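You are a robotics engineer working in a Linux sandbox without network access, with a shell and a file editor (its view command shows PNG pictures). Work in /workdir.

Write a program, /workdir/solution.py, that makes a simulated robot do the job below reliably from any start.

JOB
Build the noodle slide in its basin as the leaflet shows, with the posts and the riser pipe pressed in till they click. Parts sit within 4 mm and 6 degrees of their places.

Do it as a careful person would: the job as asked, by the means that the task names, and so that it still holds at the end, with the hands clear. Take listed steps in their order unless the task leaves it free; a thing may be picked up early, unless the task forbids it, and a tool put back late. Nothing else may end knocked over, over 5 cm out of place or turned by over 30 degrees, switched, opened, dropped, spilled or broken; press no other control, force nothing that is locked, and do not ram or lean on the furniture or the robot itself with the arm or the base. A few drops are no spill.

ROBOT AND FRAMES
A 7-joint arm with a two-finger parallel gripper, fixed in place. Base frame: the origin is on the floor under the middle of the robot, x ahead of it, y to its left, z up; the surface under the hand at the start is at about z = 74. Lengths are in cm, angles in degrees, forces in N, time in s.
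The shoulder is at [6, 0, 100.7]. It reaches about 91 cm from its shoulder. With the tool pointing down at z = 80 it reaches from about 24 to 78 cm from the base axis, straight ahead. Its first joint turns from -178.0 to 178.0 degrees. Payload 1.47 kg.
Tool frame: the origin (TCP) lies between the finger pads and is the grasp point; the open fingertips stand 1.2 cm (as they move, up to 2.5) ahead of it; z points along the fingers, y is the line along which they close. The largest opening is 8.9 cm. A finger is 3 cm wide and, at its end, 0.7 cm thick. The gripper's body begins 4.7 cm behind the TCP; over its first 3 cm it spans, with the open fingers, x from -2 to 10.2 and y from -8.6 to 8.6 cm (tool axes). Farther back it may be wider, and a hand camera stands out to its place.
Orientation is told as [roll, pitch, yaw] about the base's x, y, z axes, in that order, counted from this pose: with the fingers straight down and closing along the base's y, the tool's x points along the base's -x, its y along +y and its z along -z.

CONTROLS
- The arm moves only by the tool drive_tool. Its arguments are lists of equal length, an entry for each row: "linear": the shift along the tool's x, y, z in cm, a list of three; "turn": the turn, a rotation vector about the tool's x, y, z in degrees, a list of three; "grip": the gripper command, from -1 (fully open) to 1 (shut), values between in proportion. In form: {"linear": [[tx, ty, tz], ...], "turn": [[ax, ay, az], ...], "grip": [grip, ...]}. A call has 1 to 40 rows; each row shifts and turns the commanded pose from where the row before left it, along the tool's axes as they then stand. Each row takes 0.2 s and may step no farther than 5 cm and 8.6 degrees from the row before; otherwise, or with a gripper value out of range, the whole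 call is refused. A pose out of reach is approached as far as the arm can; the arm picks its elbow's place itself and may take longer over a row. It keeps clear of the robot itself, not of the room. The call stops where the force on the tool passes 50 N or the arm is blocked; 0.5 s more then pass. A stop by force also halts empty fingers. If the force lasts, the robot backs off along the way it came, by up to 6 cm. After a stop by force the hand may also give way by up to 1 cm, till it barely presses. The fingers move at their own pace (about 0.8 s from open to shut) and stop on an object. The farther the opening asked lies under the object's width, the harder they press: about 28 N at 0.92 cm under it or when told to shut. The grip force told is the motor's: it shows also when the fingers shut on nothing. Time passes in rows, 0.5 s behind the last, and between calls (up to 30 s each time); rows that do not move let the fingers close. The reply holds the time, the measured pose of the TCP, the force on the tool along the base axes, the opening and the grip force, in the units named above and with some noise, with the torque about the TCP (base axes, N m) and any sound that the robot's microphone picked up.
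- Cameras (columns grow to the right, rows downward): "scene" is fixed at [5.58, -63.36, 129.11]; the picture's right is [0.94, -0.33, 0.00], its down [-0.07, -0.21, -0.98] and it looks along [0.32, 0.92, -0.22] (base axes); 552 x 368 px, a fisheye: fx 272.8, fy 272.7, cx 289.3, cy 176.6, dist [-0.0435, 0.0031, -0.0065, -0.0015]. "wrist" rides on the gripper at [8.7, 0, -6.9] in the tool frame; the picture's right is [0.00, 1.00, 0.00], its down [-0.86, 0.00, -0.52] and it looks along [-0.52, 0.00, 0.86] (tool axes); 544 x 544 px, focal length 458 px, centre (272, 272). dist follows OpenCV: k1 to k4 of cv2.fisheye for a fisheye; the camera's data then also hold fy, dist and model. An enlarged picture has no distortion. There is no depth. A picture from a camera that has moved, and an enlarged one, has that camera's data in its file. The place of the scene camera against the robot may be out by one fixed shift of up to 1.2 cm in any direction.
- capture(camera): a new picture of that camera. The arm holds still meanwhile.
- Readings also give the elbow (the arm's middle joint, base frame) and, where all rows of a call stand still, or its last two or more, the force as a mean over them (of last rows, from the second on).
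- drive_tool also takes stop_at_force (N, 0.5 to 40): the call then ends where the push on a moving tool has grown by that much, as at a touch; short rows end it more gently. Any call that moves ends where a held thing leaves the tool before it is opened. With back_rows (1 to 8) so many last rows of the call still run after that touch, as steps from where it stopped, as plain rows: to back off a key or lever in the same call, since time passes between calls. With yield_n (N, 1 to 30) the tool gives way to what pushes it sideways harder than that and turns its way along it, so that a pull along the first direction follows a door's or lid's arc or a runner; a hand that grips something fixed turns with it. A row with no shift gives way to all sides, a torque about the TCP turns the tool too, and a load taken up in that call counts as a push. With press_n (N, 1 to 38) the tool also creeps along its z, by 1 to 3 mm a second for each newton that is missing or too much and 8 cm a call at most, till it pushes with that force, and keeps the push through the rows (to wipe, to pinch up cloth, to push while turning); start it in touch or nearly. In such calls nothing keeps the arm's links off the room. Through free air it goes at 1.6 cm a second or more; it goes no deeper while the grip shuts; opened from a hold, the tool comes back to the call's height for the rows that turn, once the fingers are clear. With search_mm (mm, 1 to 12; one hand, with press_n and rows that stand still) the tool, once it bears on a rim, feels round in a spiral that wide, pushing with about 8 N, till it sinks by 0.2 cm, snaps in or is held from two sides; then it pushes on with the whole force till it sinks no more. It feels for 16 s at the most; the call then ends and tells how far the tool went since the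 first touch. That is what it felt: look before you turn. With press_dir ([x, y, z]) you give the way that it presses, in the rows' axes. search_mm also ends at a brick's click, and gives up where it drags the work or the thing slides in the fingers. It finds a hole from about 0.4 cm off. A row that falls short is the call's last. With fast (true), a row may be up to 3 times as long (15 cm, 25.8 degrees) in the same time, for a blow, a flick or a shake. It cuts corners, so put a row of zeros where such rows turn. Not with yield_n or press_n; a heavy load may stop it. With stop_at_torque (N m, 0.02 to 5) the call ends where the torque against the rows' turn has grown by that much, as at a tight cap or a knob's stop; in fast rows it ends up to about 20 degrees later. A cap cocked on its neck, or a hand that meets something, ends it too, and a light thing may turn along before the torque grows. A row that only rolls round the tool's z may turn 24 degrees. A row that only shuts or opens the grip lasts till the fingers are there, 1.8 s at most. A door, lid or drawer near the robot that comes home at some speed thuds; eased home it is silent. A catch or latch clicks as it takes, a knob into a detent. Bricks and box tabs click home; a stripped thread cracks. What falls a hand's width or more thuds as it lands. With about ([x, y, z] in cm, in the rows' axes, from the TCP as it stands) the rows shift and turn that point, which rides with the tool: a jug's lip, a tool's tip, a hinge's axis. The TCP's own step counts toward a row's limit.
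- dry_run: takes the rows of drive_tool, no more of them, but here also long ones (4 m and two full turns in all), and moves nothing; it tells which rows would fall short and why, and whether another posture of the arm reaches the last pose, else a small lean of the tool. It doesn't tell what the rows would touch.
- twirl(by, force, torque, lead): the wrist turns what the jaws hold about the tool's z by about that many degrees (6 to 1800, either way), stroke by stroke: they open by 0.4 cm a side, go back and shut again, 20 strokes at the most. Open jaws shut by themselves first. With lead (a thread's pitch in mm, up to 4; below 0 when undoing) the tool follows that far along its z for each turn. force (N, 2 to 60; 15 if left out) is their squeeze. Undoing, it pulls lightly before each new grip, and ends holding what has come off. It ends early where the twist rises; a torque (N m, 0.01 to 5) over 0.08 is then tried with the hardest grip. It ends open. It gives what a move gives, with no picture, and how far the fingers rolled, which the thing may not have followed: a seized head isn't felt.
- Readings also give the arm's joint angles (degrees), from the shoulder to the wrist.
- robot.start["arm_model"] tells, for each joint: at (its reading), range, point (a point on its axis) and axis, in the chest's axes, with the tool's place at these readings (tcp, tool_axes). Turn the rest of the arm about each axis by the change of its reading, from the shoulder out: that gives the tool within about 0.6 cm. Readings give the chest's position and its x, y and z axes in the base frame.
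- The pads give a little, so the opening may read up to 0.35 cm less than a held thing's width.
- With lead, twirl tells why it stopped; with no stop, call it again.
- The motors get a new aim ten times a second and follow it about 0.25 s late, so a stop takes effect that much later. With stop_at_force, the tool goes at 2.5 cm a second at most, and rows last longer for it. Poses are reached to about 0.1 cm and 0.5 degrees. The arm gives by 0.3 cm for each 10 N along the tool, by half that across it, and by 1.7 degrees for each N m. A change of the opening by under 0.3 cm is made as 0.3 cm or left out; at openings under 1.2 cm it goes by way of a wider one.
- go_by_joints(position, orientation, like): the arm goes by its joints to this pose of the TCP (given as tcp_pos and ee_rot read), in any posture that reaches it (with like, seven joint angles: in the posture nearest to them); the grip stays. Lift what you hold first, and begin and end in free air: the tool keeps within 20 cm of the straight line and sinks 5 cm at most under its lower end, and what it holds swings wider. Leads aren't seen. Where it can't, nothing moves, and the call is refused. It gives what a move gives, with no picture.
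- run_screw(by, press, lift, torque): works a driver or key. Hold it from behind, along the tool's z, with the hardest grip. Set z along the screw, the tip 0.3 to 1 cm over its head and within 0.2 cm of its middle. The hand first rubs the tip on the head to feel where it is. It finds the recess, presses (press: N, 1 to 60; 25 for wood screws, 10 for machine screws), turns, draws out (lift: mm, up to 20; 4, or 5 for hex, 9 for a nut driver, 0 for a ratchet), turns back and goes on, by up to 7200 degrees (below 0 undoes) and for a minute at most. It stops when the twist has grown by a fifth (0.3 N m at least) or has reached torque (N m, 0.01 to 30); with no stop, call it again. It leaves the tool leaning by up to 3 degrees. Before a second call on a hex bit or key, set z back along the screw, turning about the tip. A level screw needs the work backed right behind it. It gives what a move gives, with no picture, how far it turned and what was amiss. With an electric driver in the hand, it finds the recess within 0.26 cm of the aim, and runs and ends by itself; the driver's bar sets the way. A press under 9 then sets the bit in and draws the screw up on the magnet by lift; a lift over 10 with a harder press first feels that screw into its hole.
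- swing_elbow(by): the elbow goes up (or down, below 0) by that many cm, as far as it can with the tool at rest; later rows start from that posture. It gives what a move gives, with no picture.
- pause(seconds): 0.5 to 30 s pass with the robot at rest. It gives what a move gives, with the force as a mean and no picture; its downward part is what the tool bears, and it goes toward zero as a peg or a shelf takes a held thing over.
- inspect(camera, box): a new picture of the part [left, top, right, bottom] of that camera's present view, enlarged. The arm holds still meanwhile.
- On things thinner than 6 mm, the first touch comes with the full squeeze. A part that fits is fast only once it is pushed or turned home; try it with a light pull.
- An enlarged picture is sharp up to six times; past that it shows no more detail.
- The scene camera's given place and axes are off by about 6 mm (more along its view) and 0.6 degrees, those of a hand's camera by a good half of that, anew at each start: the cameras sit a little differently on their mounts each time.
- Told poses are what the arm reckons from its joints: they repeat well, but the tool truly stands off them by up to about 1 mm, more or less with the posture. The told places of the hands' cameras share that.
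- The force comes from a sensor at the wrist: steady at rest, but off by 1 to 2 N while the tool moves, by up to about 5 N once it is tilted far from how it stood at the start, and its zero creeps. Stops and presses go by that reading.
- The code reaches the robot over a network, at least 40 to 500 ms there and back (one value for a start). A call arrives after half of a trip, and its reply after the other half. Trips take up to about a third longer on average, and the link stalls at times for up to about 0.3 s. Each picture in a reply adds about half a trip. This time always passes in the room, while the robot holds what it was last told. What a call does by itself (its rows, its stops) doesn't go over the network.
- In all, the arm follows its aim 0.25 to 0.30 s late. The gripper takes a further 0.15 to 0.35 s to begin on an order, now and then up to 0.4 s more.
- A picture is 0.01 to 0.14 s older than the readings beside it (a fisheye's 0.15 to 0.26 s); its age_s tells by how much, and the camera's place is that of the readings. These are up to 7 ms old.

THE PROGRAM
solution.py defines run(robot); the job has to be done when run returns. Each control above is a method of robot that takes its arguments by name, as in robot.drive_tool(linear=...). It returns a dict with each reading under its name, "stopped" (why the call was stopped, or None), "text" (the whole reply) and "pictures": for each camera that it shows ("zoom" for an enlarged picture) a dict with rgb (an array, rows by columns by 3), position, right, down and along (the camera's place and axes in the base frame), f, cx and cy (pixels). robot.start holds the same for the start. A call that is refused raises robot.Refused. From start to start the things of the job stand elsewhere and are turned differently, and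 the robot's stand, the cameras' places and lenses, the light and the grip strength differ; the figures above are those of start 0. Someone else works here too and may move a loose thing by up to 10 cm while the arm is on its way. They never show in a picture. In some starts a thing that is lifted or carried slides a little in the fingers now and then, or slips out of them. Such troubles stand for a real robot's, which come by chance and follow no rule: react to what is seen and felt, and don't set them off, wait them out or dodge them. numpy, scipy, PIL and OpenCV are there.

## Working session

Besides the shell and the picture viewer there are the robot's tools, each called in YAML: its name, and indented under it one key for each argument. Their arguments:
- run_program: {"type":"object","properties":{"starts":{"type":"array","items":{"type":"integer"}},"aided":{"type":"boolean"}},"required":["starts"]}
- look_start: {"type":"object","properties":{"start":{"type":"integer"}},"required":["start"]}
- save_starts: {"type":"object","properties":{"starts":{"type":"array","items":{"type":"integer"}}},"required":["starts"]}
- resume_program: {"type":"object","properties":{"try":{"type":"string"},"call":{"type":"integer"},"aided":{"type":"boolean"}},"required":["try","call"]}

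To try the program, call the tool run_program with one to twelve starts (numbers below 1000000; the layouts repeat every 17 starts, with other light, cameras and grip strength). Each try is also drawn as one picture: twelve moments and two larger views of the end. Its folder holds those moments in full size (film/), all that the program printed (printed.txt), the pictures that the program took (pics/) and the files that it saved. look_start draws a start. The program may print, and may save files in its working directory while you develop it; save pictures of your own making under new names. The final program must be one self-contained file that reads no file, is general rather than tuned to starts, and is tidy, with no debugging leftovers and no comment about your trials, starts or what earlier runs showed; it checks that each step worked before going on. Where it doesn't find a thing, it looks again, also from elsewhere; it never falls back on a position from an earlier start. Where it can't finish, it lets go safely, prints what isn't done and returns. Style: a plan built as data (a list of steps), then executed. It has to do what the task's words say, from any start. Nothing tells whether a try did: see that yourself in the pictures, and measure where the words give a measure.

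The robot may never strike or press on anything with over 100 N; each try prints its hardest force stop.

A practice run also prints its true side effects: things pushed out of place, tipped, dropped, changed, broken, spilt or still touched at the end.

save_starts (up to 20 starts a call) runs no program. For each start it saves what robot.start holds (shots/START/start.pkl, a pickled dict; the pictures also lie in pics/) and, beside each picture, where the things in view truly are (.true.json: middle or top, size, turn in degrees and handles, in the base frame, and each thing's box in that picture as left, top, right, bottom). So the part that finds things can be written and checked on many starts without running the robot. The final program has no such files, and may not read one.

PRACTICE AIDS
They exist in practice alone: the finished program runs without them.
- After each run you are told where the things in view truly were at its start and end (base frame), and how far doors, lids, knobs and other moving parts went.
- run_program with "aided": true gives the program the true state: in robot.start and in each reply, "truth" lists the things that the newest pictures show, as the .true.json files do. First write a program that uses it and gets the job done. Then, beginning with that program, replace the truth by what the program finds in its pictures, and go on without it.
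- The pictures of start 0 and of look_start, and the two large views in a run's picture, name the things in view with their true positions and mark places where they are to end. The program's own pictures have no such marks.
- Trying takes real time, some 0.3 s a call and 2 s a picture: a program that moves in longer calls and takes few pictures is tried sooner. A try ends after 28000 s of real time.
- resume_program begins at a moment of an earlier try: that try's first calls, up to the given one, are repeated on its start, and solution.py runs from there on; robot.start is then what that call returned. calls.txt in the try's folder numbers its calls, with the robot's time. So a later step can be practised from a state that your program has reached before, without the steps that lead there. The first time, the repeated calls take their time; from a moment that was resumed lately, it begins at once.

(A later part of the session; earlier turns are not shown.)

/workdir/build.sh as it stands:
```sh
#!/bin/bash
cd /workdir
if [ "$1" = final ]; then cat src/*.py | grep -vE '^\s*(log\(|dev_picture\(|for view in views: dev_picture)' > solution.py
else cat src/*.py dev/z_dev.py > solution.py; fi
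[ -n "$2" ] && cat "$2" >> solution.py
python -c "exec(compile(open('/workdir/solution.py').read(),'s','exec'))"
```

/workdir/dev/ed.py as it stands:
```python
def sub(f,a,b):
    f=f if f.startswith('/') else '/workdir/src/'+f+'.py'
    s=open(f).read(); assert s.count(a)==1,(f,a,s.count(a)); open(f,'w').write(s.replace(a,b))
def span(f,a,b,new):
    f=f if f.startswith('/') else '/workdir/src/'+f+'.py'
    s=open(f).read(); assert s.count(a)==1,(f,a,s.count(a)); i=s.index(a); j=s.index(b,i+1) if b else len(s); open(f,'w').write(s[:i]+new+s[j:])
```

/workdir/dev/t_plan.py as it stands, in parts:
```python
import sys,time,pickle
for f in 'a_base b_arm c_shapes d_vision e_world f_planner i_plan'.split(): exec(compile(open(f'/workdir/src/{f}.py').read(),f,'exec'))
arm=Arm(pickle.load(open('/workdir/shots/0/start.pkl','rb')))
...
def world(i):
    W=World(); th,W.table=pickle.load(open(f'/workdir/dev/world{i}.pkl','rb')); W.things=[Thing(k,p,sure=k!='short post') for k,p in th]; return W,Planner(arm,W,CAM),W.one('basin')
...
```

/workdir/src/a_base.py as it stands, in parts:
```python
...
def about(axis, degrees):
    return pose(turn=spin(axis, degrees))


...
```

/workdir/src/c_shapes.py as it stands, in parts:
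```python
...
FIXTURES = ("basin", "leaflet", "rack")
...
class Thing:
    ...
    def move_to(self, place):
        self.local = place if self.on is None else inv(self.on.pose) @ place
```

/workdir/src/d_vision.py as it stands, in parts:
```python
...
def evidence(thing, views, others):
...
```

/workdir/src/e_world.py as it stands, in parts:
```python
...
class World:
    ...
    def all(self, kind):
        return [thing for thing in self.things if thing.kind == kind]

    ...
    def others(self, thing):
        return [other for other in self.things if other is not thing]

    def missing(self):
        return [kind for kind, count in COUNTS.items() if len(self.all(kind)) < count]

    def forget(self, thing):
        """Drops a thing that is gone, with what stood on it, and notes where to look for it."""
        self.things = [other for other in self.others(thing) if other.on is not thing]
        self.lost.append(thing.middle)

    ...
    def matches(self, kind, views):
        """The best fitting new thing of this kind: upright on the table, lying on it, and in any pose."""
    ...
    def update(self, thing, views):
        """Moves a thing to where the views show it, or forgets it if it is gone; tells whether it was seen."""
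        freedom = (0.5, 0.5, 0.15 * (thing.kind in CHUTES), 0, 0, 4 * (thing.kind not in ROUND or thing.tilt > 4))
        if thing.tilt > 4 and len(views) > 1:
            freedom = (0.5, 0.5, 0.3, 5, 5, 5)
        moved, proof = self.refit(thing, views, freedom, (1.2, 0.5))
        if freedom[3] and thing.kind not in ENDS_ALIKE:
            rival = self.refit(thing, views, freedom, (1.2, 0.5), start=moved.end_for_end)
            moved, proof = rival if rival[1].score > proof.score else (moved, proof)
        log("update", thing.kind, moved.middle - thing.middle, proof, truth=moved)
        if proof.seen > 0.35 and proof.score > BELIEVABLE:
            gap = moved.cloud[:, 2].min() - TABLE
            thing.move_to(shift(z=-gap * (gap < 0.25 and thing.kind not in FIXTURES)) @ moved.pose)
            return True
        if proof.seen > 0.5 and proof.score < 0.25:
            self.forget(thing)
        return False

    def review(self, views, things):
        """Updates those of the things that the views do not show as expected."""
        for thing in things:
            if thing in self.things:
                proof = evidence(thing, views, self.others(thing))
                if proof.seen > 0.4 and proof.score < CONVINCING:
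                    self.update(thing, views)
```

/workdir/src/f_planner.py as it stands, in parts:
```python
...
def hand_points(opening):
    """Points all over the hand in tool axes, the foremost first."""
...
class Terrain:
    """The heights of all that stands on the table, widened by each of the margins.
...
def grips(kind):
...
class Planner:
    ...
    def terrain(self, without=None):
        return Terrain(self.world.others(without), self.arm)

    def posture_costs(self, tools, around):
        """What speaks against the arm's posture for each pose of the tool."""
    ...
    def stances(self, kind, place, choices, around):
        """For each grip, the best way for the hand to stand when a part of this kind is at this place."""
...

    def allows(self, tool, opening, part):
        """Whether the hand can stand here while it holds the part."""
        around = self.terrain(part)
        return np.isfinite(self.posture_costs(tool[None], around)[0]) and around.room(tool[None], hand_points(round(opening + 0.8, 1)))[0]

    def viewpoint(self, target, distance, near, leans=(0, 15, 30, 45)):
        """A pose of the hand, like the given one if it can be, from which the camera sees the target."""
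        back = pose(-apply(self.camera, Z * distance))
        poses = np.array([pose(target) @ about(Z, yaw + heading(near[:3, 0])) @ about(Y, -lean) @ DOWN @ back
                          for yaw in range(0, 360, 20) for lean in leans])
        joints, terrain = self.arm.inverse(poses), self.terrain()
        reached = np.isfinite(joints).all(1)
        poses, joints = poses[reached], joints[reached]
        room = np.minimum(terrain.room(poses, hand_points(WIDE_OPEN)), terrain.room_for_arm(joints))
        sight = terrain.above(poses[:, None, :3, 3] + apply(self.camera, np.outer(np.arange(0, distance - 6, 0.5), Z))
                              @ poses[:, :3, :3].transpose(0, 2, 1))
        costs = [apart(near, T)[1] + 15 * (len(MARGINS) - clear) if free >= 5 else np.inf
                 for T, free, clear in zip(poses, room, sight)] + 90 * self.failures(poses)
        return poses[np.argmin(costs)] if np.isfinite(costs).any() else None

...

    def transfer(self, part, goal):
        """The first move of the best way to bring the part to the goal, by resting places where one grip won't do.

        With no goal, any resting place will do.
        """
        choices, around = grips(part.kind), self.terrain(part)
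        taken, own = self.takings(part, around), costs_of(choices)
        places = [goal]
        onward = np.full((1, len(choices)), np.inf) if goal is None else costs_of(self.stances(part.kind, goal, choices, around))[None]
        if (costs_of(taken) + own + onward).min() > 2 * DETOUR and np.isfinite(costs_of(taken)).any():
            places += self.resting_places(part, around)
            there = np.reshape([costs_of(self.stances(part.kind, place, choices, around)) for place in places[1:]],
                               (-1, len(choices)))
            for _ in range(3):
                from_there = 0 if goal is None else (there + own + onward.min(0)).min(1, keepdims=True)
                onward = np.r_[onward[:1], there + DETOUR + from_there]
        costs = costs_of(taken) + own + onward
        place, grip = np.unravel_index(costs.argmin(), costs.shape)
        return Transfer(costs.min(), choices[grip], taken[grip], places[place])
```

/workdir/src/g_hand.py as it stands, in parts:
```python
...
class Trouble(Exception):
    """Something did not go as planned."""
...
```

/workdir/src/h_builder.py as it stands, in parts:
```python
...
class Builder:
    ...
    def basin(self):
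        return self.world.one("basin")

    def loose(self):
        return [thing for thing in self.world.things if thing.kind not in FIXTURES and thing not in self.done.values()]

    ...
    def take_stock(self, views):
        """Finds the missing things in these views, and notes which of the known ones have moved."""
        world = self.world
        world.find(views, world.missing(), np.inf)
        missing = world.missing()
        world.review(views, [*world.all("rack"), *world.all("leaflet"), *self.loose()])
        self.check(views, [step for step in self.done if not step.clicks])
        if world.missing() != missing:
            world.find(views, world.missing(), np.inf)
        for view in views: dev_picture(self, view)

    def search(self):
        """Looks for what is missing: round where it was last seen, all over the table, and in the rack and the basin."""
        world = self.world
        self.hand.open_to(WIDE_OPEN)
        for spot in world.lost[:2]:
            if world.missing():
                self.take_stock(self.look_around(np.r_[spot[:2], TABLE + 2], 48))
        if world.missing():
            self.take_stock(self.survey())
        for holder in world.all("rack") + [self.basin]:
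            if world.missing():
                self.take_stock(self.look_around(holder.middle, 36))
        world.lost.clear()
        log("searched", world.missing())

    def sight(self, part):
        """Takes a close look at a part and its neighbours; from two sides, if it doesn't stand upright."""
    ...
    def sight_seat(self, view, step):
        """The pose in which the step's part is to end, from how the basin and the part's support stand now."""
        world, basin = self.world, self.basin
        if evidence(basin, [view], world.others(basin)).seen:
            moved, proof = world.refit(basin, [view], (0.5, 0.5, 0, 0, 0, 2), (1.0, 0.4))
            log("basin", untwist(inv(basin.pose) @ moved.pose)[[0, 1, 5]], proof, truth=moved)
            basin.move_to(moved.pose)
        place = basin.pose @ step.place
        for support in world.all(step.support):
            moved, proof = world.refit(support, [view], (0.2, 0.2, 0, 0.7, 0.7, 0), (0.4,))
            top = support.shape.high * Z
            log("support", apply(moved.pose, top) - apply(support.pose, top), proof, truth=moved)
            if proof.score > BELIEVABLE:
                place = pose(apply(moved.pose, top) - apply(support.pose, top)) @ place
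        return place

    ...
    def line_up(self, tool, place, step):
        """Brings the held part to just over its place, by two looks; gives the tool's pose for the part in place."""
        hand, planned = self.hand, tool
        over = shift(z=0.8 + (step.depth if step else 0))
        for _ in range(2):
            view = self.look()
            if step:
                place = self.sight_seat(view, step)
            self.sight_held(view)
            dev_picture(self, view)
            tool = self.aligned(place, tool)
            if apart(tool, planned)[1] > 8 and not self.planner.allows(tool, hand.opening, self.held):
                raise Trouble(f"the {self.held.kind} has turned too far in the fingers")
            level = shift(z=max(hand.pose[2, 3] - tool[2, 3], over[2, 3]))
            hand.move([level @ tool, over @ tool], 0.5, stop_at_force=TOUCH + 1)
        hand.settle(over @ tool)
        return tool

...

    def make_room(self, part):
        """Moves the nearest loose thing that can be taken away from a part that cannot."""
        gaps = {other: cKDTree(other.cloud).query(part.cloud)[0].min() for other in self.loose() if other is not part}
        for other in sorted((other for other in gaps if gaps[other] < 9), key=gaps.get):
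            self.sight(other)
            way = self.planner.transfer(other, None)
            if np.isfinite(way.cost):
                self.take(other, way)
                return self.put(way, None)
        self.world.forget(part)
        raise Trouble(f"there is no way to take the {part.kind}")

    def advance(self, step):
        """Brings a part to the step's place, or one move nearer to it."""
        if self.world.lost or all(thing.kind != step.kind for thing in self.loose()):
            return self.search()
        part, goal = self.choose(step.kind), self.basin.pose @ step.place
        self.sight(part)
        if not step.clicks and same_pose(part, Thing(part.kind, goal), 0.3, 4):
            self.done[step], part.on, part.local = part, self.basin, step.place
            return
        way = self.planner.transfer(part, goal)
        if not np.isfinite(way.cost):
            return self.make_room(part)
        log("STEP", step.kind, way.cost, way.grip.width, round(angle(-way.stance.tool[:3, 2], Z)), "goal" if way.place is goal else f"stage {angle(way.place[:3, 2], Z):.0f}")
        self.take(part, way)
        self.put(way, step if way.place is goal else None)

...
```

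```bash
cd /workdir/dev; python - <<'EOF'
from ed import *
span('f_planner','    def allows(','    def viewpoint(','''    def allows(self, tool, opening, around):
        """Whether the hand can stand here."""
        room = around.room(tool[None], hand_points(round(opening, 1)))[0]
        return room and np.isfinite(self.posture_costs(tool[None], around)[0])

''')
sub('f_planner','''    def transfer(self, part, goal):
''','''    def transfer(self, part, goal, around=None):
''')
sub('f_planner','''        choices, around = grips(part.kind), self.terrain(part)
''','''        choices, around = grips(part.kind), around or self.terrain(part)
''')
s=open('/workdir/src/f_planner.py').read().rstrip('\n')+'''

    def blockers(self, part, goal, loose):
        """Those of the loose things that stand in the way of the move that would be best without them all."""
        bare = Terrain([thing for thing in self.world.others(part) if thing not in loose], self.arm)
        way = self.transfer(part, goal, bare)
        if not np.isfinite(way.cost):
            return []
        ends = [way.stance] + (self.stances(part.kind, goal, [way.grip], bare) if way.place is goal else [])
        return [other for other in loose if other is not part
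                and not all(self.allows(end.tool, end.opening, Terrain([other], self.arm)) for end in ends)]
'''
open('/workdir/src/f_planner.py','w').write(s)
span('h_builder','    def make_room(','            self.sight(other)','''    def make_room(self, part, goal):
        """Moves a loose thing away that keeps the hand from the part or from its goal."""
        for other in self.planner.blockers(part, goal, self.loose()):
''')
sub('h_builder','return self.make_room(part)','return self.make_room(part, goal)')
sub('h_builder','''not self.planner.allows(tool, hand.opening, self.held):''','''not self.planner.allows(tool, hand.opening + 0.8, self.planner.terrain(self.held)):''')
EOF
cd ..; cat src/d_vision.py
```

```text
# ---------------------------------------------------------------- pictures

HUES = [(WOOD, [(0.18, -0.12), (0.29, -0.27), (0.38, -0.46)]), (TAN, [(0.15, -0.29), (0.32, -0.8)]),
        (PALE, [(0, -0.22), (0.03, -0.52)]), (GREY, [(0.06, -0.09), (-0.02, 0.04), (0.09, 0)]),
        (GREEN, [(-0.17, -0.25), (-0.5, -0.8), (-0.1, -1.0)]), (BLUE, [(-0.2, 0.24), (-0.7, 0.5)]),
        (RED, [(0.5, -0.1), (0.6, -0.55), (1.1, -0.6)])]
AGREES = np.eye(9, dtype=bool)
AGREES[DARK, GREY] = True
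PIXEL = 0.35
MAP_CORNER, MAP_SIZE = np.array([10.0, -66.0]), (260, 440)
ON_TABLE, ANY_POSE = (3, 3, 0, 0, 0, 20), (3, 3, 1, 15, 15, 20)


@lru_cache
def hue_table():
    """The nearest colour for each log(R/G), log(B/G) from -1.28 in steps of 0.01."""
    lines = [(colour, np.linspace(a, b, 30)) for colour, line in HUES for a, b in zip(line, line[1:])]
    nearest = cKDTree(np.concatenate([line for _, line in lines])).query(np.moveaxis(np.mgrid[:256, :256], 0, 2) / 100 - 1.28)[1]
    return np.array([colour for colour, _ in lines], np.uint8)[nearest // 30]


def hues(rgb):
    logs = np.log(rgb + 4.0)
    return logs[..., ::2] - logs[..., 1:2]


def own_colours(shape):
    return AGREES[np.unique(shape.colours)].any(0)


@dataclass
class Optics:
    """What is learnt about the camera: how it sits on its mount, and the hue of white."""
    mount: np.ndarray = field(default_factory=lambda: np.zeros(6))
    white: tuple = (0.0, 0.0)


class View:
    """One picture of the wrist camera, with the fingers that hide part of it."""

    def __init__(self, picture, hand, opening, optics):
        self.rgb, self.focal, self.optics, self.hand = picture["rgb"], picture["f"], optics, hand
        self.centre, self.size = np.array([picture["cx"], picture["cy"]]) - 0.5, np.array(self.rgb.shape[1::-1])
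        axes = np.c_[picture["right"], picture["down"], picture["along"]]
        self.told = pose(picture["position"], Rotation.from_matrix(axes).as_matrix())
        self.fingers = []
        for box in hand_boxes(opening)[:3]:
            low, high = box[:3] - (0.2, 0.12, 0), box[3:] + 0.2
            shape = apply(pose((low + high) / 2 * [1, 1, 0]), block(*(high - low)[:2] / 2, low[2], high[2]))
            for grid in (shape[:, ::2], shape[:, ::2] * [1, -1, 1]):
                quads = np.stack([grid[:-1, :-1], grid[:-1, 1:], grid[1:, 1:], grid[1:, :-1]], 2)
                self.fingers.append(apply(hand, quads[:, :, [0, 1, 2, 0, 2, 3]].reshape(-1, 3, 3)))
        self.fingers = np.concatenate(self.fingers)
        self.kept = {}

    def _keep(self, key, make):
        if key not in self.kept:
            self.kept[key] = make()

    @property
    def eye(self):
        return self._keep(self.optics.mount.tobytes(), lambda: self.told @ twist(self.optics.mount))

    def blurred(self, sigma):
        return self._keep(sigma, lambda: cv2.GaussianBlur(self.rgb.astype(np.float32), (0, 0), sigma))

    @property
    def colours(self):
        def classify():
            image = self.blurred(0.7)
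            index = np.clip((hues(image) - self.optics.white + 1.285) * 100, 0, 255).astype(int)
            colours = hue_table()[index[..., 0], index[..., 1]]
            around = cv2.resize(cv2.medianBlur(self.rgb[::8, ::8, 1].copy(), 31), colours.shape[::-1])
            colours[np.isin(colours, (GREY, WOOD)) & (image[..., 1] < 0.45 * around)] = DARK
            return colours
        return self._keep(self.optics.white, classify)

    def local(self, points):
        return (points - self.eye[:3, 3]) @ self.eye[:3, :3]

    def project(self, points):
        local = self.local(points)
        return local[..., :2] / np.maximum(local[..., 2:], 0.5) * self.focal + self.centre

    def within(self, pixels, margin=4):
        return ((pixels > margin) & (pixels < self.size - 1 - margin)).all(-1)

    def may_show(self, thing):
        local = self.local(thing.middle)
        return abs(local[:2]).max() < 0.6 * local[2] + 1.2 * thing.shape.radius

    def facing(self, thing):
        """The thing's corners, and which of its faces are turned to the camera."""
        shape, T = thing.shape, thing.pose
        toward = apply(inv(T), self.eye[:3, 3]) - shape.corners[shape.faces[:, 0]]
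        return apply(T, shape.corners), (shape.normals * toward).sum(1) > 0

    def triangles(self, things):
        found = [np.zeros((0, 3, 3))]
        for thing in filter(self.may_show, things):
            corners, front = self.facing(thing)
            found.append(corners[thing.shape.faces[front]])
        return np.concatenate(found)

    def covered(self, pixels, depths, triangles):
        """Which of these pixels have a triangle nearer than their depth."""
        depth = self.local(triangles)[..., 2]
        flat = self.project(triangles).astype(np.float32)
        low, high = flat.min(1), flat.max(1)
        near = ((depth > 0.5).all(1) & (high > pixels.min(0, initial=1e4)).all(1)
                & (low < pixels.max(0, initial=-1)).all(1))
        flat, depth, low, high, (u, v) = flat[near], depth[near], low[near].T, high[near].T, pixels.T[..., None]
        i, j = np.nonzero((u > low[0]) & (u < high[0]) & (v > low[1]) & (v < high[1]))
        a, b = (np.roll(flat[j] - pixels[i, None], k, 1) for k in (-1, -2))
        share = a[..., 0] * b[..., 1] - a[..., 1] * b[..., 0]
        share /= share.sum(1, keepdims=True) + 1e-12
        hit = (share >= 0).all(1) & ((share / depth[j]).sum(1) * (depths[i] - 0.1) > 1)
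        return np.bincount(i[hit], minlength=len(pixels)) > 0

    def visible(self, points, triangles):
        pixels = self.project(points)
        seen = self.within(pixels)
        seen[seen] = ~self.covered(pixels[seen], self.local(points[seen])[:, 2], np.r_[triangles, self.fingers])
        return seen

    def outline(self, thing, others):
        """Points on the thing's visible edges: place, pixel, outward normal, weight, and whether on its contour."""
        shape, (corners, front) = thing.shape, self.facing(thing)
        one, other = front[shape.beside].T
        drawn = np.flatnonzero((one != other) | (shape.sharp & one))
        ends = self.project(corners)[shape.edges[drawn]]
        length = norm(ends[:, 1] - ends[:, 0], axis=1) + 1e-6
        spacing = max(5.0, min(length.sum(), 2e4) / 1200)
        count = np.clip(np.ceil(length / spacing), 1, 200).astype(int)
        k = np.repeat(np.arange(len(drawn)), count)
        along = ((np.arange(len(k)) - (np.cumsum(count) - count)[k] + 0.5) / count[k])[:, None]
        points = corners[shape.edges[drawn[k], 0]] * (1 - along) + corners[shape.edges[drawn[k], 1]] * along
        own = corners[shape.faces[front]]
        seen = self.visible(points, np.r_[own, others])
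        points, k = points[seen], k[seen]
        pixels, edge = self.project(points), drawn[k]
        normals = (ends[k, 1] - ends[k, 0])[:, ::-1] * [1, -1] / length[k, None]
        face = np.where(one[edge], *shape.beside[edge].T)
        inward = self.project(corners[shape.faces[face]].mean(1)) - pixels
        normals *= np.where((inward * normals).sum(1) > 0, -1, 1)[:, None]
        contour = one[edge] != other[edge]
        contour[contour] = ~self.covered((pixels + 2 * normals)[contour], np.full(contour.sum(), 1e3), own)
        return points, pixels, normals, (length / count)[k] / spacing, contour

    def edge_profiles(self, shape, pixels, normals, contour, offsets):
        """Along each normal: the picture's slope, and how much a place looks like the shape's contour."""
        step = offsets[1] - offsets[0]
        offsets = np.r_[offsets[0] - step, offsets, offsets[-1] + step]
        where = (pixels[:, None] + offsets[:, None] * normals[:, None]).astype(np.float32)
        side = (1.5 * normals[:, None, ::-1] * [1, -1]).astype(np.float32)

        def slope(image):
            line = sum(cv2.remap(image, where + k * side, None, cv2.INTER_CUBIC, borderMode=cv2.BORDER_REPLICATE)
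                       for k in (-1, 0, 1))
            return (line[:, :-2] - line[:, 2:]) / (6 * step)

        own = np.c_[own_colours(shape), own_colours(shape) & (np.arange(9) != GREY)].astype(np.float32)
        own = self._keep((shape, self.optics.white), lambda: cv2.blur(own[self.colours], (5, 5)))
        return (norm(slope(self.blurred(max(0.7, round(step, 1)))), axis=2),
                np.clip(5 * slope(own).max(2), 0, 1) * contour[:, None])

    def nearest_edges(self, shape, pixels, normals, contour, reach):
        """How far along each normal the picture has its nearest clear edge, and how far that is to be trusted."""
        offsets = np.arange(-reach - 0.5, reach + 0.6, 0.5)
        slope, border = self.edge_profiles(shape, pixels, normals, contour, offsets)
        before, here, after = slope[:, :-2], slope[:, 1:-1], slope[:, 2:]
        score = ((here >= after) & (here > before)) * here / (here + 6) * (1 + border[:, 1:-1])
        best = np.arange(len(pixels)), (score * np.exp(-0.5 * (offsets[1:-1] / (0.55 * reach)) ** 2)).argmax(1)
        between = np.clip(0.5 * (before - after)[best] / ((before - 2 * here + after)[best] - 1e-6), -0.5, 0.5)
        return offsets[1:-1][best[1]] + 0.5 * between, (score[best] > 0) * here[best] ** 2 / (here[best] ** 2 + 16)

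    def skin(self, thing, others, count=300):
        """The pixels of some visible points of the thing, their own colours, and the share of the thing they show."""
        shape, (corners, front) = thing.shape, self.facing(thing)
        chosen = np.flatnonzero(front[shape.point_faces])[:count]
        points, faces = apply(thing.pose, shape.points[chosen]), shape.point_faces[chosen]
        rays = self.eye[:3, 3] - points
        squarely = (shape.normals[faces] @ thing.pose[:3, :3].T * rays).sum(1) > 0.3 * norm(rays, axis=1)
        points, faces = points[squarely], faces[squarely]
        bare = ~self.covered(self.project(points), self.local(points)[:, 2], corners[shape.faces[front]])
        seen = bare & self.visible(points, others)
        return self.project(points[seen]).round().astype(int), shape.colours[faces[seen]], seen.sum() / max(bare.sum(), 1)


# ---------------------------------------------------------------- fitting shapes to pictures

def best_jump(slopes, tables, weights, spread, so_far, reach):
    """The change of pose, by random search, that lays most outline points on strong edges."""
    random, row = np.random.default_rng(0), np.arange(len(tables))
    best = np.zeros((1, 6))
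    for count, width, share in ((1500, 0.55, 1), (400, 0.2, 1), (500, 0.55, 0.3), (300, 0.1, 1), (300, 0.4, 0.3),
                                (200, 0.05, 1)):
        steps = random.normal(size=(count, 6)) * (random.random((count, 6)) < share) * np.minimum(reach, 2 * spread)
        tried = np.unique(np.r_[best, best[random.integers(len(best), size=count)] + width * steps].round(3), axis=0)
        column = np.clip(tried @ slopes.T + tables.shape[1] / 2, 0, tables.shape[1] - 1).astype(int)
        doubt = 0.004 * np.minimum(((tried + so_far) / spread) ** 2, 9).sum(1)
        best = tried[np.argsort(doubt - tables[row, column] @ weights / weights.sum())[:10]]
    return best[0]


def fit(thing, views, others, freedom=ON_TABLE, search=(), frame=None, calibrate=False):
    """A copy of the thing, moved till its edges lie on those in the pictures.

    freedom: how far it may be off along and about the axes of the frame (by default the base's, at its middle).
    search: the widths of the coarse searches that come before the fine fit.
    calibrate: let the camera's mount move too.
    """
    frame = pose(thing.middle) if frame is None else frame
    views = [view for view in views if view.may_show(thing)]
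    hiding = [view.triangles(others) for view in views]
    spread = np.r_[freedom, calibrate * np.array([0.3, 0.3, 0.5, 0.4, 0.4, 0.4])] + 1e-6
    moved, start = np.zeros(6), thing.pose
    thing = Thing(thing.kind, start)
    fine = [(0, pixels) for pixels in (3, 2, 1.5) * (1 + calibrate)]
    for reach, span in [(reach, 0) for reach in search] + fine:
        rows = []
        for view, triangles in zip(views, hiding):
            points, pixels, normals, weight, contour = view.outline(thing, triangles)
            if len(points) < 5:
                continue
            local = view.local(points)
            pull = view.focal / local[:, 2:] * np.c_[normals, -(normals * local[:, :2]).sum(1) / local[:, 2]]
            framed = pull @ view.eye[:3, :3].T @ frame[:3, :3]
            slopes = np.c_[framed, np.radians(np.cross(apply(inv(frame), points) - moved[:3], framed)),
                           -pull, -np.radians(np.cross(local, pull))]
            if reach:
                step = max(0.6, reach * view.focal / np.median(local[:, 2]) / 14)
                slope, border = view.edge_profiles(thing.shape, pixels, normals, contour, step * np.arange(-20, 21))
                table = slope / (slope + 8) * (1 + border)
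                table[:, [0, -1]] = table.mean(1, keepdims=True)
                rows.append((slopes[:, :6] / step, table, weight))
            else:
                offset, trust = view.nearest_edges(thing.shape, pixels, normals, contour, span)
                rows.append((slopes, offset, weight * trust))
        if not rows:
            break
        slopes, found, weights = map(np.concatenate, zip(*rows))
        if reach:
            some = slice(None, None, len(slopes) // 600 + 1)
            change = best_jump(slopes[some], found[some], weights[some], spread[:6], moved,
                               np.repeat([reach, min(25, np.degrees(reach / thing.shape.radius))], 3))
        else:
            so_far, scale, change = np.r_[moved, views[0].optics.mount], max(0.4, span / 4), np.zeros(12)
            for _ in range(6):
                weighted = slopes.T * weights / (1 + ((found - slopes @ change) / scale) ** 2) / 1.2 ** 2
                change = np.linalg.solve(weighted @ slopes + np.diag(spread ** -2),
                                         weighted @ found - (spread > 1e-5) * so_far / spread ** 2)
            if calibrate:
                views[0].optics.mount = views[0].optics.mount + change[6:]
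        moved = np.r_[moved[:3] + change[:3], untwist(twist(change[:6]) @ twist(moved))[3:]]
        thing.local = frame @ twist(moved) @ inv(frame) @ start
    return thing


@dataclass
class Evidence:
    """How much of a thing the best view shows, and the shares of its colours, edges and contour that are borne out."""
    seen: float = 0.0
    colour: float = 0.0
    edges: float = 0.0
    contour: float = 0.0

    @property
    def score(self):
        return self.colour * (2 * self.edges + self.contour) / 3


def evidence(thing, views, others):
    rows = []
    for view in (view for view in views if view.may_show(thing)):
        triangles = view.triangles(others)
        spots, colours, share = view.skin(thing, triangles)
        _, pixels, normals, weight, contour = view.outline(thing, triangles)
        if share < 0.1 or len(pixels) < 5:
            continue
        seen = view.colours[spots[:, 1], spots[:, 0]]
        right = AGREES[colours, seen] + 0.5 * (seen == DARK) * (colours != DARK) + (seen == GREEN) * (thing.kind == "rack")
        offset, trust = view.nearest_edges(thing.shape, pixels, normals, contour, 3)
        border = view.edge_profiles(thing.shape, pixels, normals, contour, np.arange(-2, 2.1))[1].max(1)
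        rows.append((share, right.mean(), np.average(trust * np.exp(-(offset / 1.3) ** 2), weights=weight),
                     border @ weight / max(contour @ weight, 1)))
    if not rows:
        return Evidence()
    shares, *measures = np.transpose(rows)
    return Evidence(shares.max(), *np.average(measures, 1, shares ** 2))


def unexplained(view, known):
    """The picture's colours without the fingers and the things that are known."""
    colours = view.colours.copy()
    for thing in [None] + known:
        mask = np.zeros_like(colours)
        triangles = view.fingers if thing is None else view.triangles([thing])
        for triangle in view.project(triangles[(view.local(triangles)[..., 2] > 0.5).all(1)]):
            cv2.fillConvexPoly(mask, triangle.round().astype(np.int32), 1)
        mask = cv2.dilate(mask, np.ones((7, 7))) > 0
        if thing is not None and thing.kind != "leaflet":
            mask &= own_colours(thing.shape)[colours]
        colours[mask] = UNSEEN
    return colours


def table_map(view, known):
    """The unexplained colours, laid onto the table."""
    grid = np.moveaxis(np.mgrid[:MAP_SIZE[0], :MAP_SIZE[1]], 0, 2) * PIXEL + MAP_CORNER
    where = view.project(np.dstack([grid, np.full(MAP_SIZE, TABLE)])).astype(np.float32)
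    return cv2.remap(unexplained(view, known), where, None, cv2.INTER_NEAREST, borderValue=UNSEEN)


def template(thing, eye):
    """The thing's colours as the eye would see them on the table map, and the map's index of their corner."""
    points = apply(thing.pose, thing.shape.points)
    order = np.argsort(points[:, 2])
    rays = points[order] - eye
    cells = ((eye[:2] + rays[:, :2] * (TABLE - eye[2]) / np.minimum(rays[:, 2:], -8) - MAP_CORNER) / PIXEL).round()
    corner = cells.min(0).astype(int) - 3
    cells = cells.astype(int) - corner
    colours = np.zeros(cells.max(0) + 4, np.uint8)
    colours[cells[:, 0], cells[:, 1]] = thing.shape.colours[thing.shape.point_faces[order]]
    size = 3 if thing.kind != "leaflet" else 7
    return np.where(colours, colours, cv2.morphologyEx(colours, cv2.MORPH_CLOSE, np.ones((size, size)),
                                                       borderType=cv2.BORDER_CONSTANT, borderValue=0)), corner


def telling(kind, colours):
    """Where these colours hint at a thing of this kind."""
    vague = (DARK, GREY) if kind == "dish" else DARK
    return (own_colours(SHAPES[kind])[colours] & ~np.isin(colours, vague)).astype(np.uint8)


def guesses_on_table(kind, view, flat, turns):
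    """Likely poses of a thing of this kind, each with a score, from the patches of its colour on a table map."""
    shape, eye, found = SHAPES[kind], view.eye[:3, 3], []
    own, unseen = own_colours(shape)[flat], flat == UNSEEN
    marks = cv2.morphologyEx(telling(kind, flat), cv2.MORPH_CLOSE, np.ones((3, 3)))
    _, _, patches, middles = cv2.connectedComponentsWithStats(marks)
    footprint = np.prod(np.sort(shape.high - shape.low)[1:]) / PIXEL ** 2
    layers = {colour: np.where(unseen, 0, AGREES[colour][flat] * 1.0 + own * 0.6 - 0.6).astype(np.float32)
              for colour in np.unique(shape.colours)}
    layers[WOOD] = -(own & (flat != DARK)).astype(np.float32)
    layers = np.stack(list(layers.values()), 2), list(layers)
    for patch, middle in zip(patches[1:], middles[1:]):
        if not (0.06 if kind in ("dish", "screen") else 0.2) * footprint < patch[4] < 30 * footprint:
            continue
        spot = np.r_[middle[::-1] * PIXEL + MAP_CORNER, TABLE]
        for turn in turns:
            rest = shape.resting(turn)
            height = apply(rest, shape.middle)[2]
            place = spot + (eye - spot) * [1, 1, 0] * height / (eye[2] - TABLE)
            whole = 1 if kind in ROUND and abs(turn[2, 2]) > 0.9 else 180 if kind in RODS else 360
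            matches = []
            for yaw in range(-50, 60, 10) if kind == "leaflet" else range(0, whole, 10):
                thing = Thing(kind, pose(place) @ about(Z, yaw) @ rest)
                colours, corner = template(thing, eye)
                ring = (cv2.dilate(colours, np.ones((7, 7))) > 0) & (colours == 0)
                shares = np.sqrt(np.bincount(colours[colours > 0], minlength=UNSEEN) + 1e-9)
                weights = np.stack([ring / ring.sum() if colour == WOOD else
                                    (colours == colour) / (shares[colour] * shares.sum())
                                    for colour in layers[1]], 2).astype(np.float32)
                play = np.maximum(abs(patch[[3, 2]] - colours.shape + 6) // 2 + 5, min(colours.shape) // 4)
                low, size = corner - play, colours.shape + 2 * play
                window = cv2.warpAffine(layers[0], np.float32([[1, 0, -low[1]], [0, 1, -low[0]]]),
                                        (int(size[1]), int(size[0])))
                _, score, _, at = cv2.minMaxLoc(cv2.matchTemplate(window, weights, cv2.TM_CCORR))
                slide = (at[::-1] - play) * PIXEL * (1 - height / (eye[2] - TABLE))
                matches.append((score, Thing(kind, shift(*slide) @ thing.pose)))
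            found += [match for match, before, after in zip(matches, matches[-1:] + matches, matches[1:] + matches[:1])
                      if match[0] >= max(before[0], after[0], 0.2)]
    return found


def guesses_anywhere(kind, views, known, table):
    """Likely poses of a thing that may lean on others, each with a score, by a random search for its colours."""
    shape, random = SHAPES[kind], np.random.default_rng(0)
    points, faces = shape.points[:90] - shape.middle, shape.point_faces[:90]
    outward = points / shape.points.var(0)
    outward /= norm(outward, axis=1)[:, None]
    maps = [np.pad(unexplained(view, known)[1:-1, 1:-1], 1, constant_values=UNSEEN) for view in views]
    worth = np.where(own_colours(shape), 0.6, -1.0) * (np.arange(9) != UNSEEN)

    def colours_at(view, colours, spots):
        u, v = np.moveaxis(np.clip(view.project(spots), 0, view.size - 1).round().astype(int), -1, 0)
        return colours[v, u]

    def rate(places, turns):
        back = turns.transpose(0, 2, 1)
        spots, normals, total = places[:, None] + points @ back, shape.normals[faces] @ back, 0
        for view, colours in zip(views, maps):
            toward = view.eye[:3, 3] - places
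            facing = np.einsum("ijk,ik->ij", normals, toward / norm(toward, axis=1)[:, None])
            inside = colours_at(view, colours, spots)
            outside = colours_at(view, colours, spots + 0.7 * outward @ back)
            total += (worth[inside] + 0.5 * (facing > 0) * AGREES[shape.colours[faces], inside]
                      - 0.45 * (worth[outside] > 0) * (worth[inside] > 0)).mean(1)
        lowest = spots[..., 2].min(1) - TABLE
        return total / len(views) + np.minimum(lowest, 0) / 2 - 0.003 * lowest

    seeds = []
    for view, colours in zip(views, maps):
        marks = colours == DARK if kind == "screen" else telling(kind, colours)
        pixels = np.argwhere(cv2.morphologyEx(marks.astype(np.uint8), cv2.MORPH_OPEN, np.ones((4, 4))))[:, ::-1]
        if len(pixels):
            rays = np.c_[(random.choice(pixels, 20000) - view.centre) / view.focal, np.ones(20000)] @ view.eye[:3, :3].T
            heights = TABLE + 22 * random.random((20000, 1)) ** 2
            seeds.append(view.eye[:3, 3] + rays * (heights - view.eye[2, 3]) / np.minimum(rays[:, 2:], -0.1))
    seeds = np.concatenate(seeds + [np.zeros((0, 3))])
    seeds = seeds[sum(worth[colours_at(view, colours, seeds)] for view, colours in zip(views, maps)) > 1]
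    seeds = seeds[((seeds[:, :2] > table[0]) & (seeds[:, :2] < table[1])).all(1)]
    if not len(seeds):
        return []
    turns = Rotation.random(4000, random_state=0).as_matrix()
    places = random.choice(seeds, 4000) - np.einsum("ijk,ik->ij", turns, random.choice(points, 4000))
    scores = rate(places, turns)
    for count, step in zip(np.geomspace(600, 120, 16).astype(int), np.geomspace(1, 0.12, 16)):
        kept = np.argsort(-scores)[:count]
        places, turns, scores = places[kept], turns[kept], scores[kept]
        for _ in range(5):
            moved = places + random.normal(0, 0.7 * step, (count, 3))
            turned = turns @ Rotation.from_rotvec(random.normal(0, step / (shape.high - shape.low)[[2, 0, 0]].clip(2),
                                                                (count, 3))).as_matrix()
            rated = rate(moved, turned)
            better = rated > scores
            places[better], turns[better], scores[better] = moved[better], turned[better], rated[better]
    return [(score, Thing(kind, pose(place, turn) @ pose(-shape.middle))) for score, place, turn in zip(scores, places, turns)]


def same_pose(a, b, distance, degrees):
    """Whether two things of one kind lie alike, as far as their symmetry lets one tell."""
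    if a.kind in ROUND:
        turned = angle(a.pose[:3, 2], b.pose[:3, 2])
        turned = min(turned, 180 - turned) if a.kind in ENDS_ALIKE else turned
    else:
        turned = apart(a.pose, b.pose)[1]
    return norm(a.middle - b.middle) < distance and turned < degrees
```

```bash
cd /workdir/dev; python - <<'EOF'
from ed import *
sub('e_world','''        if proof.seen > 0.5 and proof.score < 0.25:
            self.forget(thing)
        return False
''','''        if thing.kind == "basin":
            self.relocate(thing, views)
        elif proof.seen > 0.5 and proof.score < 0.25:
            self.forget(thing)
        return False

    def relocate(self, holder, views):
        """Looks all over these views for a thing that has been moved together with what it holds."""
        known, before = self.things, holder.pose
        self.things = [thing for thing in self.others(holder) if thing.on is not holder]
        moved, _ = next(self.matches(holder.kind, views))
        self.things = known
        places = [before] + ([moved.pose, moved.pose @ about(Z, 180)] if moved else [])
        scores = []
        for place in places:
            holder.move_to(place)
            scores.append(evidence(holder, views, self.others(holder)).score)
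        holder.move_to(places[np.argmax(scores)])
''')
sub('h_builder','''        world.review(views, [*world.all("rack"), *world.all("leaflet"), *self.loose()])
''','''        world.review(views, [thing for kind in FIXTURES for thing in world.all(kind)] + self.loose())
''')
sub('h_builder','''            basin.move_to(moved.pose)
''','''            if proof.seen > 0.15 and proof.score < 0.25:
                world.lost.append(basin.middle)
                raise Trouble("the basin is not where it was")
            basin.move_to(moved.pose)
''')
sub('h_builder','''        for spot in world.lost[:2]:
            if world.missing():
''','''        for count, spot in enumerate(world.lost[:2]):
            if world.missing() or not count:
''')
EOF
cd ..; grep -h " basin (" runs/014_start*/log.txt | sed -E 's/.*\[s([0-9.]+) c([0-9.]+) e([0-9.]+) k([0-9.]+)\].*/\1 \2 \3 \4/' | awk '{print $2*(2*$3+$4)/3, $1}' | sort -n | head -5; ./build.sh
```

```text
0.38 0.1
0.405333 0.2
0.4074 0.2
0.4818 0.2
0.512 0.2
```

run_program:
  starts: [1,2,3,4,5,6]
  aided: true

```text
start 1: the program ran to its end; ended at 1420 s after 709 calls; force stops 0; side effects: none; picture: runs/017_start1/film.png
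truly, at the start (base frame, cm): noodle basin middle [41.7, 5.0, 76.1], turned -90.0 degrees; long chute middle [65.2, 28.8, 76.7], turned 1.0 degrees; short chute middle [30.4, 49.8, 76.5], turned 150.0 degrees; long chute middle [46.6, 38.0, 76.7], turned -172.0 degrees; relish dish middle [29.7, 31.7, 75.6], turned 68.0 degrees; relish dish middle [48.6, 29.8, 75.6], turned 166.0 degrees; relish dish middle [23.0, 6.0, 75.6], turned -141.0 degrees; pump screen middle [28.1, -38.4, 75.8], turned -121.0 degrees; water pump middle [25.0, -27.1, 77.6], turned -9.0 degrees; pump spout middle [57.7, 55.4, 75.8], turned -51.0 degrees; noodle strainer middle [38.6, -25.8, 76.2], turned -90.0 degrees; short post middle [31.2, -17.1, 75.0], turned 54.0 degrees; short post middle [26.6, -10.0, 75.0], turned -38.0 degrees; medium post middle [54.9, -35.8, 80.0], turned -65.0 degrees; medium post middle [54.3, -22.3, 80.0], turned -65.0 degrees; tall post middle [56.4, -26.8, 82.3], turned -65.0 degrees
truly, at the end (base frame, cm): noodle basin middle [41.7, 4.8, 76.1], turned -90.0 degrees; long chute middle [34.6, 1.4, 81.8], turned 90.0 degrees; short chute middle [43.9, -7.0, 86.7], turned -180.0 degrees; long chute middle [48.7, 5.2, 91.3], turned -90.0 degrees; relish dish middle [41.6, 8.8, 79.2], turned -17.0 degrees; relish dish middle [41.7, -1.6, 79.2], turned 48.0 degrees; relish dish middle [41.6, 3.6, 79.2], turned -90.0 degrees; pump screen middle [48.6, 18.3, 76.6], turned 13.0 degrees; water pump middle [48.6, 18.4, 78.4], turned 69.0 degrees; pump spout middle [48.6, 16.5, 97.0], turned -89.0 degrees; noodle strainer middle [35.5, 16.0, 77.0], turned 43.0 degrees; medium post middle [40.4, -7.0, 80.1], turned 76.0 degrees; medium post middle [47.2, -7.0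, 80.1], turned 172.0 degrees; tall post middle [48.7, -0.4, 82.3], turned 22.0 degrees; tall post middle [48.6, 10.6, 82.3], turned -55.0 degrees; riser pipe middle [48.6, 18.4, 88.7], turned 12.0 degrees
Trying again: the dish is not where it was.
Trying again: the short post does not click.
Trying again: the short post does not click.
The noodle slide is built.

start 2: the program ran to its end; ended at 1076 s after 616 calls; force stops 0; side effects: none; picture: runs/017_start2/film.png
truly, at the start (base frame, cm): noodle basin middle [47.1, 16.8, 76.1], turned -88.0 degrees; long chute middle [44.2, 39.1, 76.7], turned -180.0 degrees; short chute middle [67.9, 55.4, 76.5], turned -178.0 degrees; long chute middle [53.6, 47.0, 76.7], turned -178.0 degrees; relish dish middle [45.9, 54.5, 75.6], turned -57.0 degrees; relish dish middle [56.2, 65.5, 75.6], turned -2.0 degrees; relish dish middle [29.5, 30.0, 75.6], turned -98.0 degrees; pump screen middle [32.0, -13.7, 75.8], turned 32.0 degrees; water pump middle [36.9, -35.3, 77.6], turned -66.0 degrees; pump spout middle [38.3, 68.5, 75.8], turned -39.0 degrees; noodle strainer middle [43.9, -9.5, 76.2], turned -80.0 degrees; short post middle [43.4, -18.7, 75.0], turned 82.0 degrees; short post middle [70.9, -9.7, 75.0], turned 165.0 degrees; medium post middle [53.6, -18.2, 80.0], turned -90.0 degrees; medium post middle [58.8, -5.7, 80.0], turned -90.0 degrees; tall post middle [58.8, -10.7, 82.3], turned -90.0 degrees
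truly, at the end (base frame, cm): noodle basin middle [47.1, 16.8, 76.1], turned -88.0 degrees; long chute middle [54.1, 17.3, 91.3], turned -88.0 degrees; short chute middle [49.6, 5.1, 86.7], turned -178.0 degrees; long chute middle [40.3, 13.3, 81.8], turned 92.0 degrees; relish dish middle [47.0, 20.8, 79.2], turned -178.0 degrees; relish dish middle [47.3, 10.4, 79.2], turned -129.0 degrees; relish dish middle [47.2, 15.6, 79.2], turned -31.0 degrees; pump screen middle [53.6, 30.5, 76.6], turned 83.0 degrees; water pump middle [53.6, 30.5, 78.4], turned 40.0 degrees; pump spout middle [53.7, 28.6, 97.0], turned -88.0 degrees; noodle strainer middle [40.6, 27.7, 77.0], turned 108.0 degrees; medium post middle [53.0, 5.1, 80.1], turned -106.0 degrees; medium post middle [46.2, 4.9, 80.1], turned -176.0 degrees; tall post middle [54.3, 11.8, 82.3], turned -36.0 degrees; tall post middle [53.9, 22.8, 82.3], turned -65.0 degrees; riser pipe middle [53.6, 30.5, 88.7], turned 30.0 degrees
Trying again: the short post does not click.
The noodle slide is built.

start 3: the program ran to its end; ended at 1376 s after 743 calls; force stops 0; side effects: none; picture: runs/017_start3/film.png
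truly, at the start (base frame, cm): noodle basin middle [47.7, 11.6, 76.1], turned -91.0 degrees; long chute middle [50.2, 35.7, 76.7], turned -180.0 degrees; short chute middle [50.0, 50.6, 76.5], turned 178.0 degrees; long chute middle [49.8, 43.8, 76.7], turned 179.0 degrees; relish dish middle [35.5, 62.0, 75.6], turned 72.0 degrees; relish dish middle [30.0, 54.8, 75.6], turned 99.0 degrees; relish dish middle [27.2, 45.3, 75.6], turned 42.0 degrees; pump screen middle [41.0, -26.7, 75.8], turned -165.0 degrees; water pump middle [31.3, -12.4, 77.6], turned 163.0 degrees; pump spout middle [56.9, 60.0, 75.8], turned -129.0 degrees; noodle strainer middle [41.8, -17.2, 76.2], turned -91.0 degrees; short post middle [64.4, -37.2, 75.0], turned -157.0 degrees; short post middle [78.4, -11.0, 75.0], turned -141.0 degrees; medium post middle [52.9, -24.4, 80.0], turned -85.0 degrees; medium post middle [57.0, -11.5, 80.0], turned -85.0 degrees; tall post middle [57.4, -16.5, 82.3], turned -85.0 degrees
truly, at the end (base frame, cm): noodle basin middle [47.6, 11.6, 76.1], turned -91.0 degrees; long chute middle [40.5, 8.4, 81.8], turned 89.0 degrees; short chute middle [49.5, -0.2, 86.7], turned 179.0 degrees; long chute middle [54.7, 11.8, 91.3], turned -91.0 degrees; relish dish middle [47.8, 15.6, 79.2], turned -26.0 degrees; relish dish middle [47.6, 10.5, 79.2], turned 99.0 degrees; relish dish middle [47.6, 5.3, 79.2], turned 33.0 degrees; pump screen middle [54.9, 24.9, 76.6], turned -94.0 degrees; water pump middle [54.9, 24.9, 78.4], turned -139.0 degrees; pump spout middle [54.9, 23.0, 97.0], turned -91.0 degrees; noodle strainer middle [41.8, 22.9, 77.0], turned 62.0 degrees; medium post middle [52.9, -0.3, 80.1], turned -117.0 degrees; medium post middle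 [46.1, -0.2, 80.1], turned -158.0 degrees; tall post middle [54.5, 6.2, 82.3], turned -21.0 degrees; tall post middle [54.8, 17.2, 82.3], turned -55.0 degrees; riser pipe middle [54.9, 24.9, 88.7], turned 10.0 degrees
Trying again: there is no clear way.
Trying again: there is no clear way.
Trying again: the short post does not click.
Trying again: the short post does not click.
The noodle slide is built.

start 4: the program ran to its end; ended at 1078 s after 584 calls; force stops 0; side effects: none; picture: runs/017_start4/film.png
truly, at the start (base frame, cm): noodle basin middle [50.3, 25.2, 76.1], turned -78.0 degrees; long chute middle [52.4, 49.8, 76.7], turned -178.0 degrees; short chute middle [59.3, 70.0, 76.5], turned 87.0 degrees; long chute middle [50.1, 57.7, 76.7], turned -179.0 degrees; relish dish middle [28.0, 41.0, 75.6], turned -13.0 degrees; relish dish middle [34.3, 66.4, 75.6], turned 131.0 degrees; relish dish middle [33.5, 58.3, 75.6], turned 22.0 degrees; pump screen middle [33.0, -20.9, 75.8], turned -171.0 degrees; water pump middle [29.4, 4.1, 77.6], turned -114.0 degrees; pump spout middle [48.7, 70.2, 75.8], turned -106.0 degrees; noodle strainer middle [41.4, -1.3, 76.2], turned -86.0 degrees; short post middle [63.4, -5.2, 75.0], turned 146.0 degrees; short post middle [30.1, -7.8, 75.0], turned 119.0 degrees; medium post middle [51.6, -16.7, 80.0], turned -88.0 degrees; medium post middle [56.3, -4.0, 80.0], turned -88.0 degrees; tall post middle [56.5, -9.0, 82.3], turned -88.0 degrees
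truly, at the end (base frame, cm): noodle basin middle [50.3, 25.2, 76.1], turned -78.0 degrees; long chute middle [44.3, 20.5, 81.8], turned 102.0 degrees; short chute middle [54.9, 14.1, 86.7], turned -167.0 degrees; long chute middle [57.1, 27.0, 91.3], turned -77.0 degrees; relish dish middle [50.5, 24.0, 79.2], turned 42.0 degrees; relish dish middle [51.6, 19.0, 79.2], turned 50.0 degrees; relish dish middle [49.4, 29.2, 79.2], turned -22.0 degrees; pump screen middle [54.3, 39.9, 76.6], turned -154.0 degrees; water pump middle [54.3, 39.8, 78.4], turned -89.0 degrees; pump spout middle [54.6, 38.0, 97.0], turned -78.0 degrees; noodle strainer middle [41.9, 34.7, 77.0], turned 19.0 degrees; medium post middle [58.2, 14.9, 80.1], turned -100.0 degrees; medium post middle [51.6, 13.4, 80.1], turned -150.0 degrees; tall post middle [58.3, 21.6, 82.3], turned -21.0 degrees; tall post middle [55.9, 32.4, 82.3], turned -27.0 degrees; riser pipe middle [54.3, 39.8, 88.7], turned 34.0 degrees
Trying again: it slipped out of the fingers.
The noodle slide is built.

start 5: the program ran to its end; ended at 1194 s after 557 calls; force stops 0; side effects: none; picture: runs/017_start5/film.png
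truly, at the start (base frame, cm): noodle basin middle [51.0, 4.8, 76.1], turned -94.0 degrees; long chute middle [44.0, 29.8, 76.7], turned -8.0 degrees; short chute middle [53.7, 45.5, 76.5], turned 180.0 degrees; long chute middle [49.1, 38.1, 76.7], turned 178.0 degrees; relish dish middle [32.4, 41.1, 75.6], turned -133.0 degrees; relish dish middle [27.9, 31.5, 75.6], turned 119.0 degrees; relish dish middle [53.6, 56.6, 75.6], turned 31.0 degrees; pump screen middle [38.8, -33.4, 75.8], turned 146.0 degrees; water pump middle [64.8, -46.8, 77.6], turned -152.0 degrees; pump spout middle [40.3, 53.6, 75.8], turned -164.0 degrees; noodle strainer middle [36.8, -22.8, 76.2], turned -5.0 degrees; short post middle [72.3, -36.4, 75.0], turned -150.0 degrees; short post middle [47.5, -43.3, 75.0], turned -39.0 degrees; medium post middle [54.4, -31.3, 80.0], turned -101.0 degrees; medium post middle [61.9, -20.0, 80.0], turned -101.0 degrees; tall post middle [60.9, -24.9, 82.3], turned -101.0 degrees
truly, at the end (base frame, cm): noodle basin middle [50.6, 4.4, 76.1], turned -93.0 degrees; long chute middle [43.5, 1.5, 81.8], turned 87.0 degrees; short chute middle [52.0, -7.5, 86.7], turned 176.0 degrees; long chute middle [57.6, 4.4, 91.3], turned -93.0 degrees; relish dish middle [50.9, 8.4, 79.2], turned 66.0 degrees; relish dish middle [50.6, 3.3, 79.2], turned -165.0 degrees; relish dish middle [50.3, -2.0, 79.2], turned 38.0 degrees; pump screen middle [58.5, 17.5, 76.6], turned 154.0 degrees; water pump middle [58.5, 17.5, 78.4], turned -95.0 degrees; pump spout middle [58.3, 15.6, 97.0], turned -95.0 degrees; noodle strainer middle [45.1, 16.0, 77.0], turned 125.0 degrees; medium post middle [55.4, -7.7, 80.1], turned -115.0 degrees; medium post middle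 [48.6, -7.3, 80.1], turned 171.0 degrees; tall post middle [57.3, -1.2, 82.3], turned -19.0 degrees; tall post middle [57.9, 9.8, 82.3], turned -67.0 degrees; riser pipe middle [58.5, 17.5, 88.7], turned 17.0 degrees
The noodle slide is built.

start 6: the program ran to its end; ended at 1671 s after 809 calls; force stops 0; side effects: none; picture: runs/017_start6/film.png
truly, at the start (base frame, cm): noodle basin middle [44.9, 15.7, 76.1], turned -90.0 degrees; long chute middle [45.2, 64.2, 76.7], turned 72.0 degrees; short chute middle [58.3, 63.2, 76.5], turned 80.0 degrees; long chute middle [48.1, 44.9, 76.7], turned 15.0 degrees; relish dish middle [32.1, 39.0, 75.6], turned -14.0 degrees; relish dish middle [30.8, 46.7, 75.6], turned 21.0 degrees; relish dish middle [32.9, 56.6, 75.6], turned -83.0 degrees; pump screen middle [36.1, -8.9, 75.8], turned 0.0 degrees; water pump middle [39.4, -33.3, 77.6], turned 155.0 degrees; pump spout middle [31.2, 67.5, 75.8], turned -32.0 degrees; noodle strainer middle [39.8, -19.7, 76.2], turned 149.0 degrees; short post middle [64.1, -0.3, 75.0], turned 58.0 degrees; short post middle [48.1, -8.3, 75.0], turned -152.0 degrees; medium post middle [61.3, -24.8, 80.0], turned -66.0 degrees; medium post middle [61.0, -11.3, 80.0], turned -66.0 degrees; tall post middle [63.0, -15.8, 82.3], turned -66.0 degrees
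truly, at the end (base frame, cm): noodle basin middle [44.8, 15.4, 76.1], turned -91.0 degrees; long chute middle [45.2, 64.2, 76.7], turned 72.0 degrees; short chute middle [58.3, 63.2, 76.5], turned 80.0 degrees; long chute middle [48.1, 44.9, 76.7], turned 15.0 degrees; relish dish middle [44.8, 9.0, 79.2], turned 25.0 degrees; relish dish middle [44.9, 14.3, 79.2], turned -15.0 degrees; relish dish middle [45.0, 19.4, 79.2], turned -129.0 degrees; pump screen middle [51.9, 28.9, 76.6], turned 40.0 degrees; water pump middle [51.9, 28.9, 78.4], turned -129.0 degrees; pump spout middle [31.2, 67.5, 75.8], turned -32.0 degrees; noodle strainer middle [38.7, 26.7, 77.0], turned -92.0 degrees; short post middle [37.8, 17.7, 77.6], turned 164.0 degrees; short post middle [37.7, 6.7, 77.6], turned -123.0 degrees; medium post middle [43.4, 3.7, 80.1], turned -97.0 degrees; medium post middle [50.2, 3.6, 80.1], turned 161.0 degrees; tall post middle [63.0, -15.8, 82.3], turned -66.0 degrees
Trying again: the strainer is not where it was.
Trying again: it slipped out of the fingers.
Trying again: there is no clear way.
Trying again: there is no clear way.
Trying again: there is no clear way.
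Trying again: there is no clear way.
Trying again: there is no clear way.
Trying again: there is no clear way.
Trying again: there is no clear way.
Trying again: the riser is not where it was.
Trying again: the riser is not where it was.
Trying again: the riser is not where it was.
Trying again: the riser is not where it was.
Trying again: the riser is not where it was.
Trying again: the riser is not where it was.
Trying again: the riser is not where it was.
Stopping: too many attempts.
Not done: step 7 (riser), step 7 (tall post), step 7 (tall post), step 8 (long chute), step 9 (short chute), step 10 (long chute), step 11 (spout)
```

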